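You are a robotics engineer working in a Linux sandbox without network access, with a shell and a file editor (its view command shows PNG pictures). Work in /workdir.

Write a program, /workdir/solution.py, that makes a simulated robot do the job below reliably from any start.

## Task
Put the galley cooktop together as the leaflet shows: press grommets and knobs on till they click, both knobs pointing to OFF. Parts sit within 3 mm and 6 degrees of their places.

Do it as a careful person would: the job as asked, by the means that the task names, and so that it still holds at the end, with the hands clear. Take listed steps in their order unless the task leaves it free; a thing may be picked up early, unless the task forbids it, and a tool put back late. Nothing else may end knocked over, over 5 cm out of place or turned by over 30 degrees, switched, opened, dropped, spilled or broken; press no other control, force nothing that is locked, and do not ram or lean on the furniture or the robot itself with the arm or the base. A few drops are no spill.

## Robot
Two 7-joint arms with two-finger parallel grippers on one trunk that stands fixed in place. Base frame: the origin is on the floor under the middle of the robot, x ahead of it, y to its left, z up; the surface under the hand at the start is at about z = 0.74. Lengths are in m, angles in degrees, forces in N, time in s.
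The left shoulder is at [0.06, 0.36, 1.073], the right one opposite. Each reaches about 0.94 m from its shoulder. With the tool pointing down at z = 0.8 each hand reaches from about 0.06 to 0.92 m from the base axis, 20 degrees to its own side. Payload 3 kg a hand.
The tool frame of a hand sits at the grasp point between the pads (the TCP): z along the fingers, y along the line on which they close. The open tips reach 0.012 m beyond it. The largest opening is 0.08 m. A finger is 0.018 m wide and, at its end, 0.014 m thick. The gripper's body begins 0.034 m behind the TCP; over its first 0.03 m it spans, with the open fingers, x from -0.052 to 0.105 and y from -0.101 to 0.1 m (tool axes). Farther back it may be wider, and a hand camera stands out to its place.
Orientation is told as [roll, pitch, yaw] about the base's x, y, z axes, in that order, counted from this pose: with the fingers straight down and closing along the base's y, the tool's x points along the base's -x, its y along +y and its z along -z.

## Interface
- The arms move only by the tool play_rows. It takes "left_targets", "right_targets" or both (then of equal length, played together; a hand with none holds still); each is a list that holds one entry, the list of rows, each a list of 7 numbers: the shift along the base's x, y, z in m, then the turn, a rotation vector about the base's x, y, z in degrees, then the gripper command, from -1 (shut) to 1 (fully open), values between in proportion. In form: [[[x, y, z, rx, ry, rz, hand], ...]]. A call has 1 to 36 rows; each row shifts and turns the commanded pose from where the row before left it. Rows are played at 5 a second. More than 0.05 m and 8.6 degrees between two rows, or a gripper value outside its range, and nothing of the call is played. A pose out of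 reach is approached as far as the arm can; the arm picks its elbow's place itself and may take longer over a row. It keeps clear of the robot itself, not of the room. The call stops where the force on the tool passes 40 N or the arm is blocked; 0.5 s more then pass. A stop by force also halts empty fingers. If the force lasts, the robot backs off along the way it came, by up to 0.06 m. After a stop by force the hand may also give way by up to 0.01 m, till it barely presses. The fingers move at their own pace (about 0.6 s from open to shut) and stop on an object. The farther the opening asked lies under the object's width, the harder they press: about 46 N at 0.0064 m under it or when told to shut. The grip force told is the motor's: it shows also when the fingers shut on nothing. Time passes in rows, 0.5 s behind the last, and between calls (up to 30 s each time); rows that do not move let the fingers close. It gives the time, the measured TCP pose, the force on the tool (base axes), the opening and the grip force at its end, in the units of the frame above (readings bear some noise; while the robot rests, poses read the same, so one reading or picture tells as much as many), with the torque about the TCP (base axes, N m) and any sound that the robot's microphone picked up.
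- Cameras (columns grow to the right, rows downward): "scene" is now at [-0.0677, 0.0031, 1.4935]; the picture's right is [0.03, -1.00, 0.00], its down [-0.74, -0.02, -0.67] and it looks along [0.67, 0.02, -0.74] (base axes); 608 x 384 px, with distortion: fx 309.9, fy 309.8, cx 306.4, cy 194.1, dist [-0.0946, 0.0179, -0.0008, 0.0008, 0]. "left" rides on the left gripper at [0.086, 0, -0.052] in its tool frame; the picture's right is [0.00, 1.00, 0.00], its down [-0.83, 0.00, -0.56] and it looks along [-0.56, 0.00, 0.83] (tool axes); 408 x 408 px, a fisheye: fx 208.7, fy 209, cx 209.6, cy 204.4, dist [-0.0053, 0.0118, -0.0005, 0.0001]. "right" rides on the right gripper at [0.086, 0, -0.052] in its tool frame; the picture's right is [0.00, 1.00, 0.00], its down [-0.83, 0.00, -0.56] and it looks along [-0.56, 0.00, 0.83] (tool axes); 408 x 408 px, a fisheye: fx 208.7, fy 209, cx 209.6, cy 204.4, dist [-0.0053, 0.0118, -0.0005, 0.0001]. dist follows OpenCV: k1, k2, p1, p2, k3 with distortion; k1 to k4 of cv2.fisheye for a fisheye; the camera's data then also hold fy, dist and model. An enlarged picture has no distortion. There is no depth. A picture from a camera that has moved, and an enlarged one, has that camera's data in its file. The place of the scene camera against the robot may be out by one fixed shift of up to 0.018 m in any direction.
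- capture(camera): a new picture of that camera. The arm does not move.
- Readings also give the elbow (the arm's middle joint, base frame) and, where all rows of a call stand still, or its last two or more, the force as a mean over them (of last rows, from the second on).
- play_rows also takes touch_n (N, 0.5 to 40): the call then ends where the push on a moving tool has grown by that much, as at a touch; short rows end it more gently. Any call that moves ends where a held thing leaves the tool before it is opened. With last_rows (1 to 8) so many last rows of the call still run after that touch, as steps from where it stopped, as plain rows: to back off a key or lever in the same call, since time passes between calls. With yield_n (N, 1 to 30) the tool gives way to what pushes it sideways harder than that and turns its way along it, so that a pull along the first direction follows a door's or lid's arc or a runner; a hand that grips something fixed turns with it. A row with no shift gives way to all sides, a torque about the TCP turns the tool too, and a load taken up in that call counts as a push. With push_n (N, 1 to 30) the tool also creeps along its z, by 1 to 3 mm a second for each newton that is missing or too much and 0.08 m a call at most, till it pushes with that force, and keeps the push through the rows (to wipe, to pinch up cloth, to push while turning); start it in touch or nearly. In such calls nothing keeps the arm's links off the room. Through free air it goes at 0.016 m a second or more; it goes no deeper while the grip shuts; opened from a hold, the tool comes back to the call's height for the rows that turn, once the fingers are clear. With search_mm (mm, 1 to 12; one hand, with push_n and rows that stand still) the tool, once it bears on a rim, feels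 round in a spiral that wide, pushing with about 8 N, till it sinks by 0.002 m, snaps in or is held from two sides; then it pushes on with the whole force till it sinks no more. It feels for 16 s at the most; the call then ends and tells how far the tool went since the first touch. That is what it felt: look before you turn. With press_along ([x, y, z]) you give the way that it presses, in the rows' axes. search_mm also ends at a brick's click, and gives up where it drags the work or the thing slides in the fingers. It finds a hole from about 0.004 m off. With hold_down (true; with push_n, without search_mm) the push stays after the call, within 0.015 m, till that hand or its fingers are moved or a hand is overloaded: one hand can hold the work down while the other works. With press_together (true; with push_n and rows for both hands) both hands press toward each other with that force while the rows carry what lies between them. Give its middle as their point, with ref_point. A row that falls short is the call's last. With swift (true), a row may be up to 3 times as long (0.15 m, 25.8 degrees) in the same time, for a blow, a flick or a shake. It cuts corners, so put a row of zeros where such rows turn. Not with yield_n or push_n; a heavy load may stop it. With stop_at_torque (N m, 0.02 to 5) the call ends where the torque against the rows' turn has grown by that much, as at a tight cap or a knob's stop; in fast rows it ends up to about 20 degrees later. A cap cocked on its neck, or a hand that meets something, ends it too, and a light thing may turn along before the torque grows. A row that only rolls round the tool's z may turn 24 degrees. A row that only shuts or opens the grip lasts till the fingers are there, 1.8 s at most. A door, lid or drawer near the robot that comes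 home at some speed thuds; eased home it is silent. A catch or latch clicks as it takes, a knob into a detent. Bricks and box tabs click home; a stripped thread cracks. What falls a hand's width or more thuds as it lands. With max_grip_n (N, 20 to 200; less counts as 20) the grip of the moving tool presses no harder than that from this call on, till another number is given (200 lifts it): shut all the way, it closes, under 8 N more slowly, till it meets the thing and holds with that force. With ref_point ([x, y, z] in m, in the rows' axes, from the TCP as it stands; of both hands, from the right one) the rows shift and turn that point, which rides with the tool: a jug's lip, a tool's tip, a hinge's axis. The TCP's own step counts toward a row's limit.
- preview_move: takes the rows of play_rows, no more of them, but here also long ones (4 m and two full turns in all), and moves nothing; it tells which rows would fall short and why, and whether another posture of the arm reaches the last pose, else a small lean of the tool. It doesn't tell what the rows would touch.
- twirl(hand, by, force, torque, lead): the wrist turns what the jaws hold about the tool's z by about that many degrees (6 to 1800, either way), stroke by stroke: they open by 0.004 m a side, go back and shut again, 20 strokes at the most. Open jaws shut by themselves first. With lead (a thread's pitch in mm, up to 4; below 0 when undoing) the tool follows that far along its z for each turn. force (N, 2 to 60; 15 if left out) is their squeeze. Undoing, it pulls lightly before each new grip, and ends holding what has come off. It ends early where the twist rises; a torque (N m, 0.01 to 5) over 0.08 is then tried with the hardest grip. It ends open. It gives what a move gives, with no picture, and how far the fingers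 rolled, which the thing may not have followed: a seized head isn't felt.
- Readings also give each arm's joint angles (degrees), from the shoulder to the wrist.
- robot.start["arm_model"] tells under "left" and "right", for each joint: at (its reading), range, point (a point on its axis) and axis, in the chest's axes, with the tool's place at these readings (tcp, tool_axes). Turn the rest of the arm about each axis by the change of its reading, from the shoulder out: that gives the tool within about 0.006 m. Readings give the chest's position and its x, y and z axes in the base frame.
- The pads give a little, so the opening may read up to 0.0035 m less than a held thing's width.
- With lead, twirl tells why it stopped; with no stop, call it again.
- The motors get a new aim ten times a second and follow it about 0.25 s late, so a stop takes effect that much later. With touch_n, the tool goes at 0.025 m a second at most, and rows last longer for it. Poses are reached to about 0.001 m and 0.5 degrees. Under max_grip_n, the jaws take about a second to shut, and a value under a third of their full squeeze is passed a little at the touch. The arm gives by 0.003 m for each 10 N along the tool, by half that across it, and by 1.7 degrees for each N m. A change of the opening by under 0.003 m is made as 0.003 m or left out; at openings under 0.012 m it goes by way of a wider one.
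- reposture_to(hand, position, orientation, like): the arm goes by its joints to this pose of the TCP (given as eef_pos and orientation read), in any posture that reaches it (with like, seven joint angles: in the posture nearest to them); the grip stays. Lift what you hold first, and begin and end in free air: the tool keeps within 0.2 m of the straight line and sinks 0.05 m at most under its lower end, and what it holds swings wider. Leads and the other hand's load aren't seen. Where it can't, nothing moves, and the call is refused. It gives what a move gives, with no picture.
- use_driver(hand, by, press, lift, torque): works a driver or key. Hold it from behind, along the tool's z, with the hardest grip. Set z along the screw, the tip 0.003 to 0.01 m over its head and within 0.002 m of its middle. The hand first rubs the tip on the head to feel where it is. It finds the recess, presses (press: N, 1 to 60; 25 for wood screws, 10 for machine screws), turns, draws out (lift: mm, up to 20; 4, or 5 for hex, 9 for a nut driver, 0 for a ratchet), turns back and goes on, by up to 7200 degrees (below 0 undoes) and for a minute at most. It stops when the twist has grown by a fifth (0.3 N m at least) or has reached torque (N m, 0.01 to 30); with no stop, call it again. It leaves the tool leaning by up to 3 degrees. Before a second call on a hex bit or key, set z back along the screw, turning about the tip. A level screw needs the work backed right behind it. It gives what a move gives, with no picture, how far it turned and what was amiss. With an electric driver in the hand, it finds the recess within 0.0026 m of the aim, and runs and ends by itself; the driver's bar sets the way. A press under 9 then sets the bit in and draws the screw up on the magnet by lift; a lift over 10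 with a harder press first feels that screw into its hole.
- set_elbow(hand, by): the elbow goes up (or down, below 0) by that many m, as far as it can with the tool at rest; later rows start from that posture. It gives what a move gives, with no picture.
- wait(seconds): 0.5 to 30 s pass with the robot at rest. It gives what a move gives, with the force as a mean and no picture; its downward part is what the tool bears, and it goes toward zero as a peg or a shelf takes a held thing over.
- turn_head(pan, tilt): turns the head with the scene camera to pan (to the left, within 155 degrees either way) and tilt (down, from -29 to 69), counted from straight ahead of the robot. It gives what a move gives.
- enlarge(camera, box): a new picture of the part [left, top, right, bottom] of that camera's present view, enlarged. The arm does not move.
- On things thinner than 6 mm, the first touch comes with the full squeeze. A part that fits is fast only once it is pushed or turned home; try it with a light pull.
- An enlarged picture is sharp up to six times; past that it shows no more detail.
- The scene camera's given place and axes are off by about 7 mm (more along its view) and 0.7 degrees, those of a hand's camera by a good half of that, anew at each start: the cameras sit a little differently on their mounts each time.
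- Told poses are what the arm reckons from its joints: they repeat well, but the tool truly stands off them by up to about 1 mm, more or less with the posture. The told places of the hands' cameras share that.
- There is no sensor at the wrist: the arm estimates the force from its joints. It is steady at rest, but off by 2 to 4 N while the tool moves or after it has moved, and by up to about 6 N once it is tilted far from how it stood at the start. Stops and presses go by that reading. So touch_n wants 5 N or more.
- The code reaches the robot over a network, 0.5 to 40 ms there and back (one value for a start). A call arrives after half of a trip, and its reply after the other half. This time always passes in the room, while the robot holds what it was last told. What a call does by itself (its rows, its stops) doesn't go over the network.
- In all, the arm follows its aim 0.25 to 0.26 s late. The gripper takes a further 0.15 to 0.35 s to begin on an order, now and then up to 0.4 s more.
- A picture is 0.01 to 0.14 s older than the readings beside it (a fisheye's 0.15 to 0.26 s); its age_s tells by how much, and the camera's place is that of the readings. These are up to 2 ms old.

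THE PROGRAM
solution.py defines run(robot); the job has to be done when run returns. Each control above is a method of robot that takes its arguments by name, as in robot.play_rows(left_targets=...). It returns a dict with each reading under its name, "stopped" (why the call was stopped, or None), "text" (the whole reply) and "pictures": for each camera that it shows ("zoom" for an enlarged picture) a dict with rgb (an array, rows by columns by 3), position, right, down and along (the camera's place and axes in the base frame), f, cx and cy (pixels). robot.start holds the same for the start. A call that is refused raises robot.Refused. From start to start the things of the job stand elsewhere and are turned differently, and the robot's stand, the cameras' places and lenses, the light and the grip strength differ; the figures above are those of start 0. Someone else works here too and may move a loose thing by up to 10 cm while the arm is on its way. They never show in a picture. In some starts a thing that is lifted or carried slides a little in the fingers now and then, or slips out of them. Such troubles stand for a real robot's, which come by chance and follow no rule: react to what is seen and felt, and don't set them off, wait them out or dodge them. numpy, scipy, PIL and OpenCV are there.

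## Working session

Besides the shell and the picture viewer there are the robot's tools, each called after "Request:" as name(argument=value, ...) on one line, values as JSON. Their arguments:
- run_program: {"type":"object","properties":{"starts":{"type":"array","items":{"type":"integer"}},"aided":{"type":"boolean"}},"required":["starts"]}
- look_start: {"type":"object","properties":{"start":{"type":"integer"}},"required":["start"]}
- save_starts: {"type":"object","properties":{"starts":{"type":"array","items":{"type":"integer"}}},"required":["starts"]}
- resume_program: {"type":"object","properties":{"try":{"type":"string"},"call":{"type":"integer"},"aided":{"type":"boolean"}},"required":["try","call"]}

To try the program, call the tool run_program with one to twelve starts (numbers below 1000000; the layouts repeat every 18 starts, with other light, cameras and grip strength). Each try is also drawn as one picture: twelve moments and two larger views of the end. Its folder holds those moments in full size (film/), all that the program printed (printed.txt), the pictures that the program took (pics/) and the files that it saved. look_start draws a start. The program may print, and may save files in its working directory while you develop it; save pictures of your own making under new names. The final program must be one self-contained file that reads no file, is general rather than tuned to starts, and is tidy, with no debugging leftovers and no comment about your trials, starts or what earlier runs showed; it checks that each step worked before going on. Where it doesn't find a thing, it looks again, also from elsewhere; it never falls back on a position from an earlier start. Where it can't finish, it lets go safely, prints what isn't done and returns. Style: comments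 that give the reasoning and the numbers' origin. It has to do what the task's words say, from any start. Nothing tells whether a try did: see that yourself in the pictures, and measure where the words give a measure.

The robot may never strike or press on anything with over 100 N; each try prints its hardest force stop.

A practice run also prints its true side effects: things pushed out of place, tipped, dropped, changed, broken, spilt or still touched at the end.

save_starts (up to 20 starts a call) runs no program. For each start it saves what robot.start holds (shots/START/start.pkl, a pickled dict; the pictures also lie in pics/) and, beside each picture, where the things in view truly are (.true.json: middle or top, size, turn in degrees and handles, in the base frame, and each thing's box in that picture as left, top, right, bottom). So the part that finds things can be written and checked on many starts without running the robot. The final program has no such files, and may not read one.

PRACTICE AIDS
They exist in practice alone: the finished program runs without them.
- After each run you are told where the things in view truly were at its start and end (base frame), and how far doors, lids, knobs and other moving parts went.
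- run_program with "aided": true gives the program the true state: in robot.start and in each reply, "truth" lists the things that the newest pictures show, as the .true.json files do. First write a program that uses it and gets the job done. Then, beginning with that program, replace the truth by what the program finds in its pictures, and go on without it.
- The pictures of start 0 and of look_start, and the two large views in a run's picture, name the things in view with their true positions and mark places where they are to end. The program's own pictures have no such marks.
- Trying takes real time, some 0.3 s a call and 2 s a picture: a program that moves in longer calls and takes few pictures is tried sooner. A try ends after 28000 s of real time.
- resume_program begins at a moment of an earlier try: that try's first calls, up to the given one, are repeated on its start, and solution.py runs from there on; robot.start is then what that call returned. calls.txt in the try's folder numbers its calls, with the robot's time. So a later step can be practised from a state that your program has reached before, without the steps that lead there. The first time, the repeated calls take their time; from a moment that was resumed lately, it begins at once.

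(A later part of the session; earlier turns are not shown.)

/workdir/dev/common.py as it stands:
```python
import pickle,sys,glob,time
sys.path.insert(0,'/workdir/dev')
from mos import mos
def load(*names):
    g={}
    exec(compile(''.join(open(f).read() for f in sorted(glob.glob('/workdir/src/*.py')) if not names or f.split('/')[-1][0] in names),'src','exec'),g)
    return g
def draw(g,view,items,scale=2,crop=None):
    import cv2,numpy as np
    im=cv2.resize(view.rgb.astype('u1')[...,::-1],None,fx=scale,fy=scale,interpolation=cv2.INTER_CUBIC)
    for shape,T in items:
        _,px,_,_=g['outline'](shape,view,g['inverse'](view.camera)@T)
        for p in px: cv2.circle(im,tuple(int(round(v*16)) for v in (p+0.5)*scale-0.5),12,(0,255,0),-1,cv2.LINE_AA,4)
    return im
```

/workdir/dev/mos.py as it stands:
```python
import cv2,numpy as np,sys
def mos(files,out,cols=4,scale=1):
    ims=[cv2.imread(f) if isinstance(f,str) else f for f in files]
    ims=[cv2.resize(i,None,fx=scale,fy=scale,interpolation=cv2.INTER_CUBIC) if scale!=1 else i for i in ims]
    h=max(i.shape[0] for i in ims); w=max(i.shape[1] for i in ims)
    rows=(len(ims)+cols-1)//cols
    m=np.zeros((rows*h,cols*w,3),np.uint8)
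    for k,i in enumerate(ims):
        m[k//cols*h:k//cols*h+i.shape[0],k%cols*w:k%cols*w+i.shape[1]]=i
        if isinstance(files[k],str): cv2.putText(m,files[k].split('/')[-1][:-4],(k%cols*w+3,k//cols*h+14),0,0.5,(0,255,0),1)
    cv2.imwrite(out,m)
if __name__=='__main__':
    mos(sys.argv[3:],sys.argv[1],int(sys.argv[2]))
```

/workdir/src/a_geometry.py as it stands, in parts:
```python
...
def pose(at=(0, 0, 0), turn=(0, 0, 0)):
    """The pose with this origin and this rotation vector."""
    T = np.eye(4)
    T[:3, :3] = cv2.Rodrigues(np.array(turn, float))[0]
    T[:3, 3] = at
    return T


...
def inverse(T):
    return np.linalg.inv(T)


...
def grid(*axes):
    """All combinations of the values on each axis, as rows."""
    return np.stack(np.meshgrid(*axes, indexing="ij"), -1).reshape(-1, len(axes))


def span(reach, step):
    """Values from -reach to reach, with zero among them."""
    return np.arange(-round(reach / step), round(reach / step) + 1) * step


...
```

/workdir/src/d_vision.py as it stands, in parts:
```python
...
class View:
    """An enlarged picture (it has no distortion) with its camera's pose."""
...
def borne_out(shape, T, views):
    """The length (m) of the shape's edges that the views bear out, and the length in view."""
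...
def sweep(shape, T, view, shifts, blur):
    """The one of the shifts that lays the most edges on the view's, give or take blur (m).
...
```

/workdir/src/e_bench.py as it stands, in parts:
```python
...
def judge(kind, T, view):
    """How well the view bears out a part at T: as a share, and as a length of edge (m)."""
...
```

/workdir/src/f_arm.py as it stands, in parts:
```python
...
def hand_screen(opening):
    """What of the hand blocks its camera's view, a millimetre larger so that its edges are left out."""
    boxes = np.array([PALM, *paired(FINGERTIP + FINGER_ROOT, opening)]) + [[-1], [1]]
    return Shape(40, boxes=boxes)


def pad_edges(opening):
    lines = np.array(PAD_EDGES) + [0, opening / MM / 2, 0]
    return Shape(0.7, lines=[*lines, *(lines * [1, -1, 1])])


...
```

View /workdir/runs/007_start1/pics/012_zoom.png

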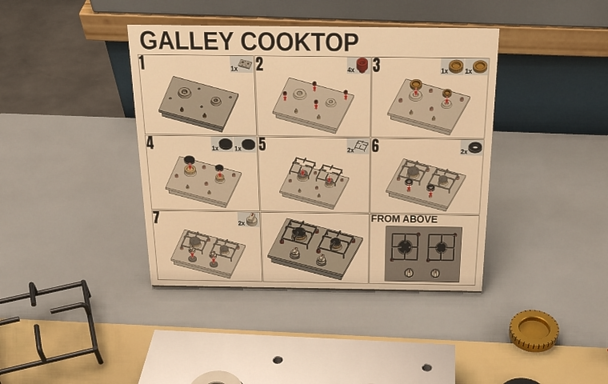

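```bash
cd /workdir; cut -c1-700 runs/005_start3/printed.txt | tail -12; sed -n 55,75p runs/005_start3/solution.py; tail -5 runs/008_start3/calls.txt; cut -c1-330 runs/008_start3/log.txt | tail -16
```

```text
(0.03, 0, 0) [-0.2 -0.2 -0.4] [-0.1, -0.1, 0.0] [ 0.1 -0.4  0.9] 15.0 24.6
(-0.03, 0, 0) [ 0.   0.1 -0.5] [-0.1, -0.1, 0.0] [ 0.3 -1.1 -0.5] 16.5 27.3
0 [0.3605 0.0302 1.0149] [23.5, -6.2, 28.6, 133.8, 3.6, 51.6, 49.7] 37.1
1 [ 0.4106 -0.0563  1.0153] [23.6, -10.6, 17.0, 138.9, 4.1, 51.6, -22.3] 46.3
2 [ 0.5092 -0.0563  1.015 ] [22.1, 2.5, 12.1, 124.3, -1.0, 52.9, -85.1] 55.2
3 [0.4106 0.1162 1.0154] [40.7, 10.8, 13.5, 113.4, -3.1, 56.1, 115.7] 70.6
4 [0.4842 0.0298 1.0353] [23.2, 22.1, 15.5, 93.4, 12.7, 89.1, 36.0] 80.6
5 [0.46   0.0334 1.036 ] [27.1, 16.7, 25.6, 101.7, -22.0, 84.2, -30.9] 92.1
6 [0.33   0.0293 0.9619] [27.7, -6.8, 29.9, 145.9, -16.9, 33.0, 71.1] 105.6
{'position': array([ 0.4509, -0.1374,  1.052 ]), 'right': array([-1.    ,  0.0013, -0.0016]), 'down': array([1.000e-04, 8.267e-01, 5.625e-01]), 'along': array([ 0.0021,  0.5625, -0.8267]), 'f': 95.1, 'cx': 203.8, 'cy': 203.8, 'age_s': 0.177, 'rgb': (408, 408, 3)}
{'position': array([ 0.4509, -0.1374,  1.052 ]), 'right': array([-1.    ,  0.0013, -0.0016]), 'down': array([1.000e-04, 8.267e-01, 5.625e-01]), 'along': array([ 0.0021,  0.5625, -0.8267]), 'f': 408.5, 'cx': 595.0, 'cy': 371.9, 'age_s': 0.207, 'rgb': (408, 408, 3)}
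{'stopped': None, 'text': 'right hand would fall short: row 1 (row 1: the arm is stretched; short by 0.125 m and 0.0 degrees; no clear posture reaches the last pose from here)', 'right hand would fall short': 'row 1 (row 1: the arm is stretched; short by 0.125 m and 0.0 degrees; no clear posture reaches the last pose from here)', 'truth': [{'name': 'pan support', 'centre': [0.376, 0.409, 0.768], 'size': [0.122, 0.122, 0.047], 'yaw': 30.0, 'tilt': 4, 'foot_top_z': [0.74, 0.796]}, {'name': 'pan support', 'centre': [0.554, 0.402, 0.772], 'size': [0.122, 0.122, 0.047], 'yaw': 88.0, 'tilt': 0, 'foot_top_z': [0.749, 0.796]}, {'name': 'large burner crown', 'centre': [0.593, -0.284, 0.759], 'size': 
    Lr=rpy(0,-56,-90)
    L.move([0.45,0.22,1.08],Lr)
    L.zoom([0.43,-0.05,1.05],0.16,'hand0')
    for i,y in enumerate([45,90,135]):
        R.move([0.45,-0.05,1.0],rpy(0,0,y)); L.zoom([0.45,-0.05,1.05],0.16,f'hand{i+1}')
    R.move([0.45,-0.05,1.0],rpy(0,0,0)); L.zoom(R.p,0.05,'hand4')
    R.move([0.45,-0.05,1.0],rpy(0,0,90)); L.zoom(R.p,0.07,'hand5')
    R.move(w=0.017); L.zoom(R.p,0.05,'hand6'); R.zoom(R.p,0.04,'hand7'); 
    cv2.imwrite('own.png',robot.capture(camera='right')['pictures']['right']['rgb'][...,::-1])
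    z=robot.enlarge(camera='right',box=[40,0,380,280])['pictures']['zoom']; print({k:(v.shape if k=='rgb' else v) for k,v in z.items()}); cv2.imwrite('own1.png',z['rgb'][...,::-1])
    z=robot.enlarge(camera='right',box=[20,100,120,200])['pictures']['zoom']; print({k:(v.shape if k=='rgb' else v) for k,v in z.items()}); cv2.imwrite('own2.png',z['rgb'][...,::-1])
    print(robot.preview_move(right_targets=[[[0.3,0.3,-0.2,0,0,0,1]]]))
106 179.5 s play_rows
107 180.4 s play_rows
108 180.4 s enlarge
109 181.3 s play_rows
110 183.7 s play_rows
{'stopped': "stopped in row 6 (right hand): the force on the tool changed by as much as was asked; the commanded pose now lies on the row's line, as far along as the tool got", 'clock': 171.7, 'head pan, tilt': [1.2, 53.9], 'stops so far': '2, the hardest at 40 N'}
== k search
clock: 178.4
right_eef_pos: [0.3741, -0.0304, 0.8293]
right_orientation: [-0.2, 0.1, -0.2]
right_contact_force: [0.1, 0.7, 0.7]
right_mean force: [-0.78, -1.41, 8.75]
right_moment: [0.07, -0.03, 0.01]
right_gripper_width: 0.0325
right_grasp_force: 41.9
the right tool went since the first touch: [0.0003, 0.0, -0.0012]
heard: snap
stops so far: 2, the hardest at 40 N
stopped in row 3 (right hand): it sank and bears again, or is held from two sides; the commanded pose is now the measured one
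{'stopped': 'stopped in row 3 (right hand): it sank and bears again, or is held from two sides; the commanded pose is now the measured one', 'clock': 178.4, 'head pan, tilt': [1.2, 53.9], 'heard': 'snap', 'stops so far': '2, the hardest at 40 N'}
[{'name': 'pan support', 'centre': [0.376, 0.41, 0.768], 'size': [0.122, 0.122, 0.047], 'yaw': 30.0, 'tilt': 4, 'foot_top_z': [0.74, 0.796]}, {'name': 'pan support', 'centre': [0.491, -0.052, 0.821], 'size': [0.122, 0.122, 0.047], 'yaw': 90.0, 'tilt': 0, 'foot_top_z': [0.797, 0.845]}, {'name': 'large burner crown', 'centre': [0.
```

```bash
cd /workdir; python - <<'E'
import sys; sys.path.insert(0,'dev')
from mos import mos
mos([f'runs/008_start3/{n}.png' for n in 'g2_hover g2_after g2b_after c_hover d_hover s_hover b_hover k_hover k_after'.split()],'dev/m.png',3)
import cv2; print(cv2.imread('dev/m.png').shape)
E
```

```text
(1224, 1224, 3)
```

View /workdir/dev/m.png

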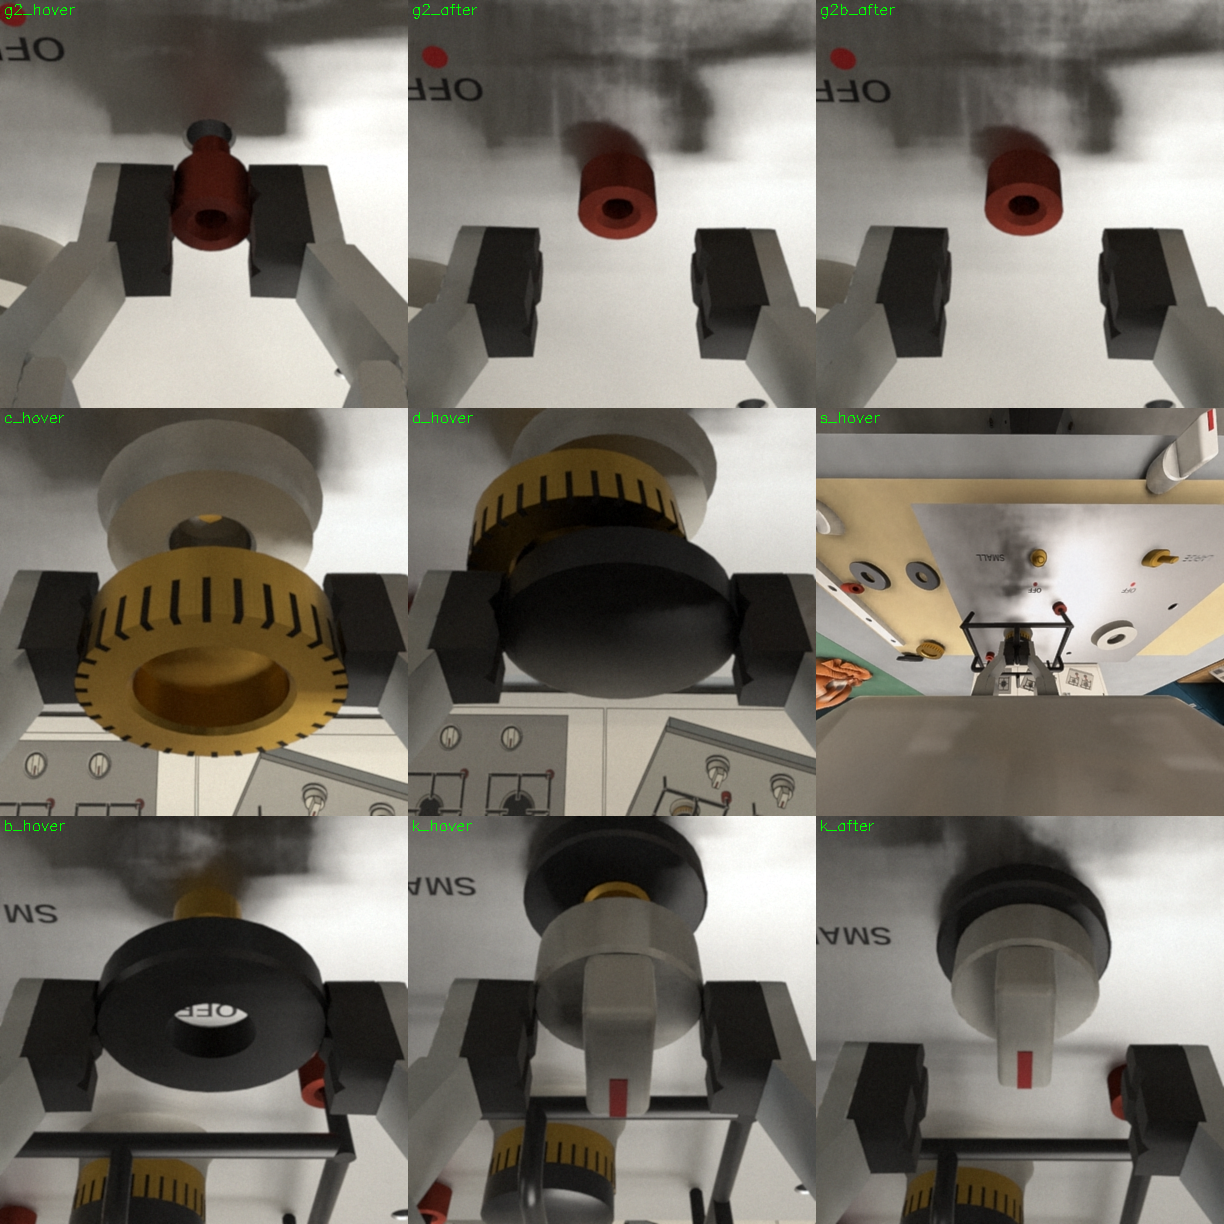

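```bash
cd /workdir; df -h . | tail -1; python - <<'E'
import sys; sys.path.insert(0,'dev')
from common import *
g=load(); globals().update(g)
np.set_printoptions(suppress=True,precision=2,linewidth=200)
# in-hand fit of the squeezed grommet against its y scale
G=KINDS[0]
for n in ('g2_hover','g1_hover','g2_after'):
    p=pickle.load(open(f'runs/008_start3/{n}.pkl','rb')); tool=pose(p['tool'][0]); tool[:3,:3]=p['tool'][1]
    w={'g2_hover':.0139,'g1_hover':.0109,'g2_after':.03}[n]
    v=View(p); pads=pad_edges(w); sh=grid(span(.009,.0005),span(.009,.0005),[0])@v.told[:3,:3].T
    _,P=sweep(pads,tool,v,sh,.0004); P=fit(pads,P,[v],[4,4,4,.3,.3,.3],[2,1.5,1,1,.7])
    m=inverse(v.told)@tool@inverse(P)@v.told; print(n,m[:3,3]*1000,borne_out(pads,P,[v]))
    v=View(p,m,[(hand_screen(w),tool)])
    for s in (1,.95,.9,.85,.8):
        S=tool@np.diag([1,s,1,1])@inverse(tool)
        T0=pose(tool[:3,3]+[0,0,-.021 if 'hover' in n else -.041]); _,T=sweep(G.shape,S@T0,v,grid(span(.005,.0005),span(.002,.0005),span(.005,.001)),.0004)
        T=fit(G.shape,T,[v],[3,3,3,5,5,.1],[2,1.5,1,1,.7,.5]); print('  ',s,(inverse(tool)@T)[:3,3]*1000,T[:3,2]/DEG,judge(G,T,v))
E
```

```text
/dev/vda        252G  1.8G   80G   3% /
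g2_hover [-0.08 -0.32 -2.39] (np.float64(0.05366567773939752), np.float64(0.05569977313104118))
   1 [-0.41  0.02 21.53] [ 1.16  1.45 57.27] (np.float64(0.5651068804276921), np.float64(0.02816099573680459))
   0.95 [-0.25 -0.09 21.46] [ 1.75  0.65 57.27] (np.float64(0.6194384904240393), np.float64(0.03305035650605545))
   0.9 [ 0.11 -0.01 21.18] [ 1.24  0.19 57.28] (np.float64(0.6912418743712798), np.float64(0.040559359914249304))
   0.85 [ 0.71  0.1  20.68] [ 0.63 -0.36 57.29] (np.float64(0.7172535610354297), np.float64(0.04229522485015513))
   0.8 [ 1.31  0.08 20.22] [ 0.38 -0.57 57.29] (np.float64(0.6841534531716794), np.float64(0.038944869554292307))
g1_hover [-0.05 -0.02 -3.05] (np.float64(0.05344877273288754), np.float64(0.05563520185073107))
   1 [ 1.09  0.98 21.73] [ 1.13 -0.15 57.28] (np.float64(0.4239269515654673), np.float64(0.011064975077776002))
   0.95 [ 1.03  0.77 21.77] [ 0.97  0.2  57.29] (np.float64(0.4339880723950716), np.float64(0.011962656511263197))
   0.9 [ 0.78  0.58 21.95] [ 0.93  0.23 57.29] (np.float64(0.4589984648564897), np.float64(0.014007845650934676))
   0.85 [-0.67  0.37 22.95] [ 1.24  0.05 57.28] (np.float64(0.48708732684748957), np.float64(0.017087576753337202))
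   0.8 [ 0.16  0.22 22.35] [ 1.16  0.13 57.28] (np.float64(0.5496428286387607), np.float64(0.02186378496453235))
g2_after [-0.12 -0.04 -2.17] (np.float64(0.052777586638432565), np.float64(0.05613546927885947))
   1 [-0.87  0.13 39.09] [ 0.1   0.19 57.3 ] (np.float64(0.7627497513208074), np.float64(0.06914868085947593))
   0.95 [ 2.88  0.08 36.27] [ 1.73  0.26 57.27] (np.float64(0.7262711399422781), np.float64(0.061730574380307934))
   0.9 [ 8.33  0.02 32.24] [ 4.25  0.22 57.14] (np.float64(0.6633421909291584), np.float64(0.05122621299358135))
   0.85 [13.36 -0.04 28.48] [ 6.54  0.21 56.92] (np.float64(0.696524697988056), np.float64(0.05383132409973681))
   0.8 [ 3.6   2.06 35.67] [ 2.09 -4.96 57.04] (np.float64(0.43659974178417127), np.float64(0.01814277819001066))
```

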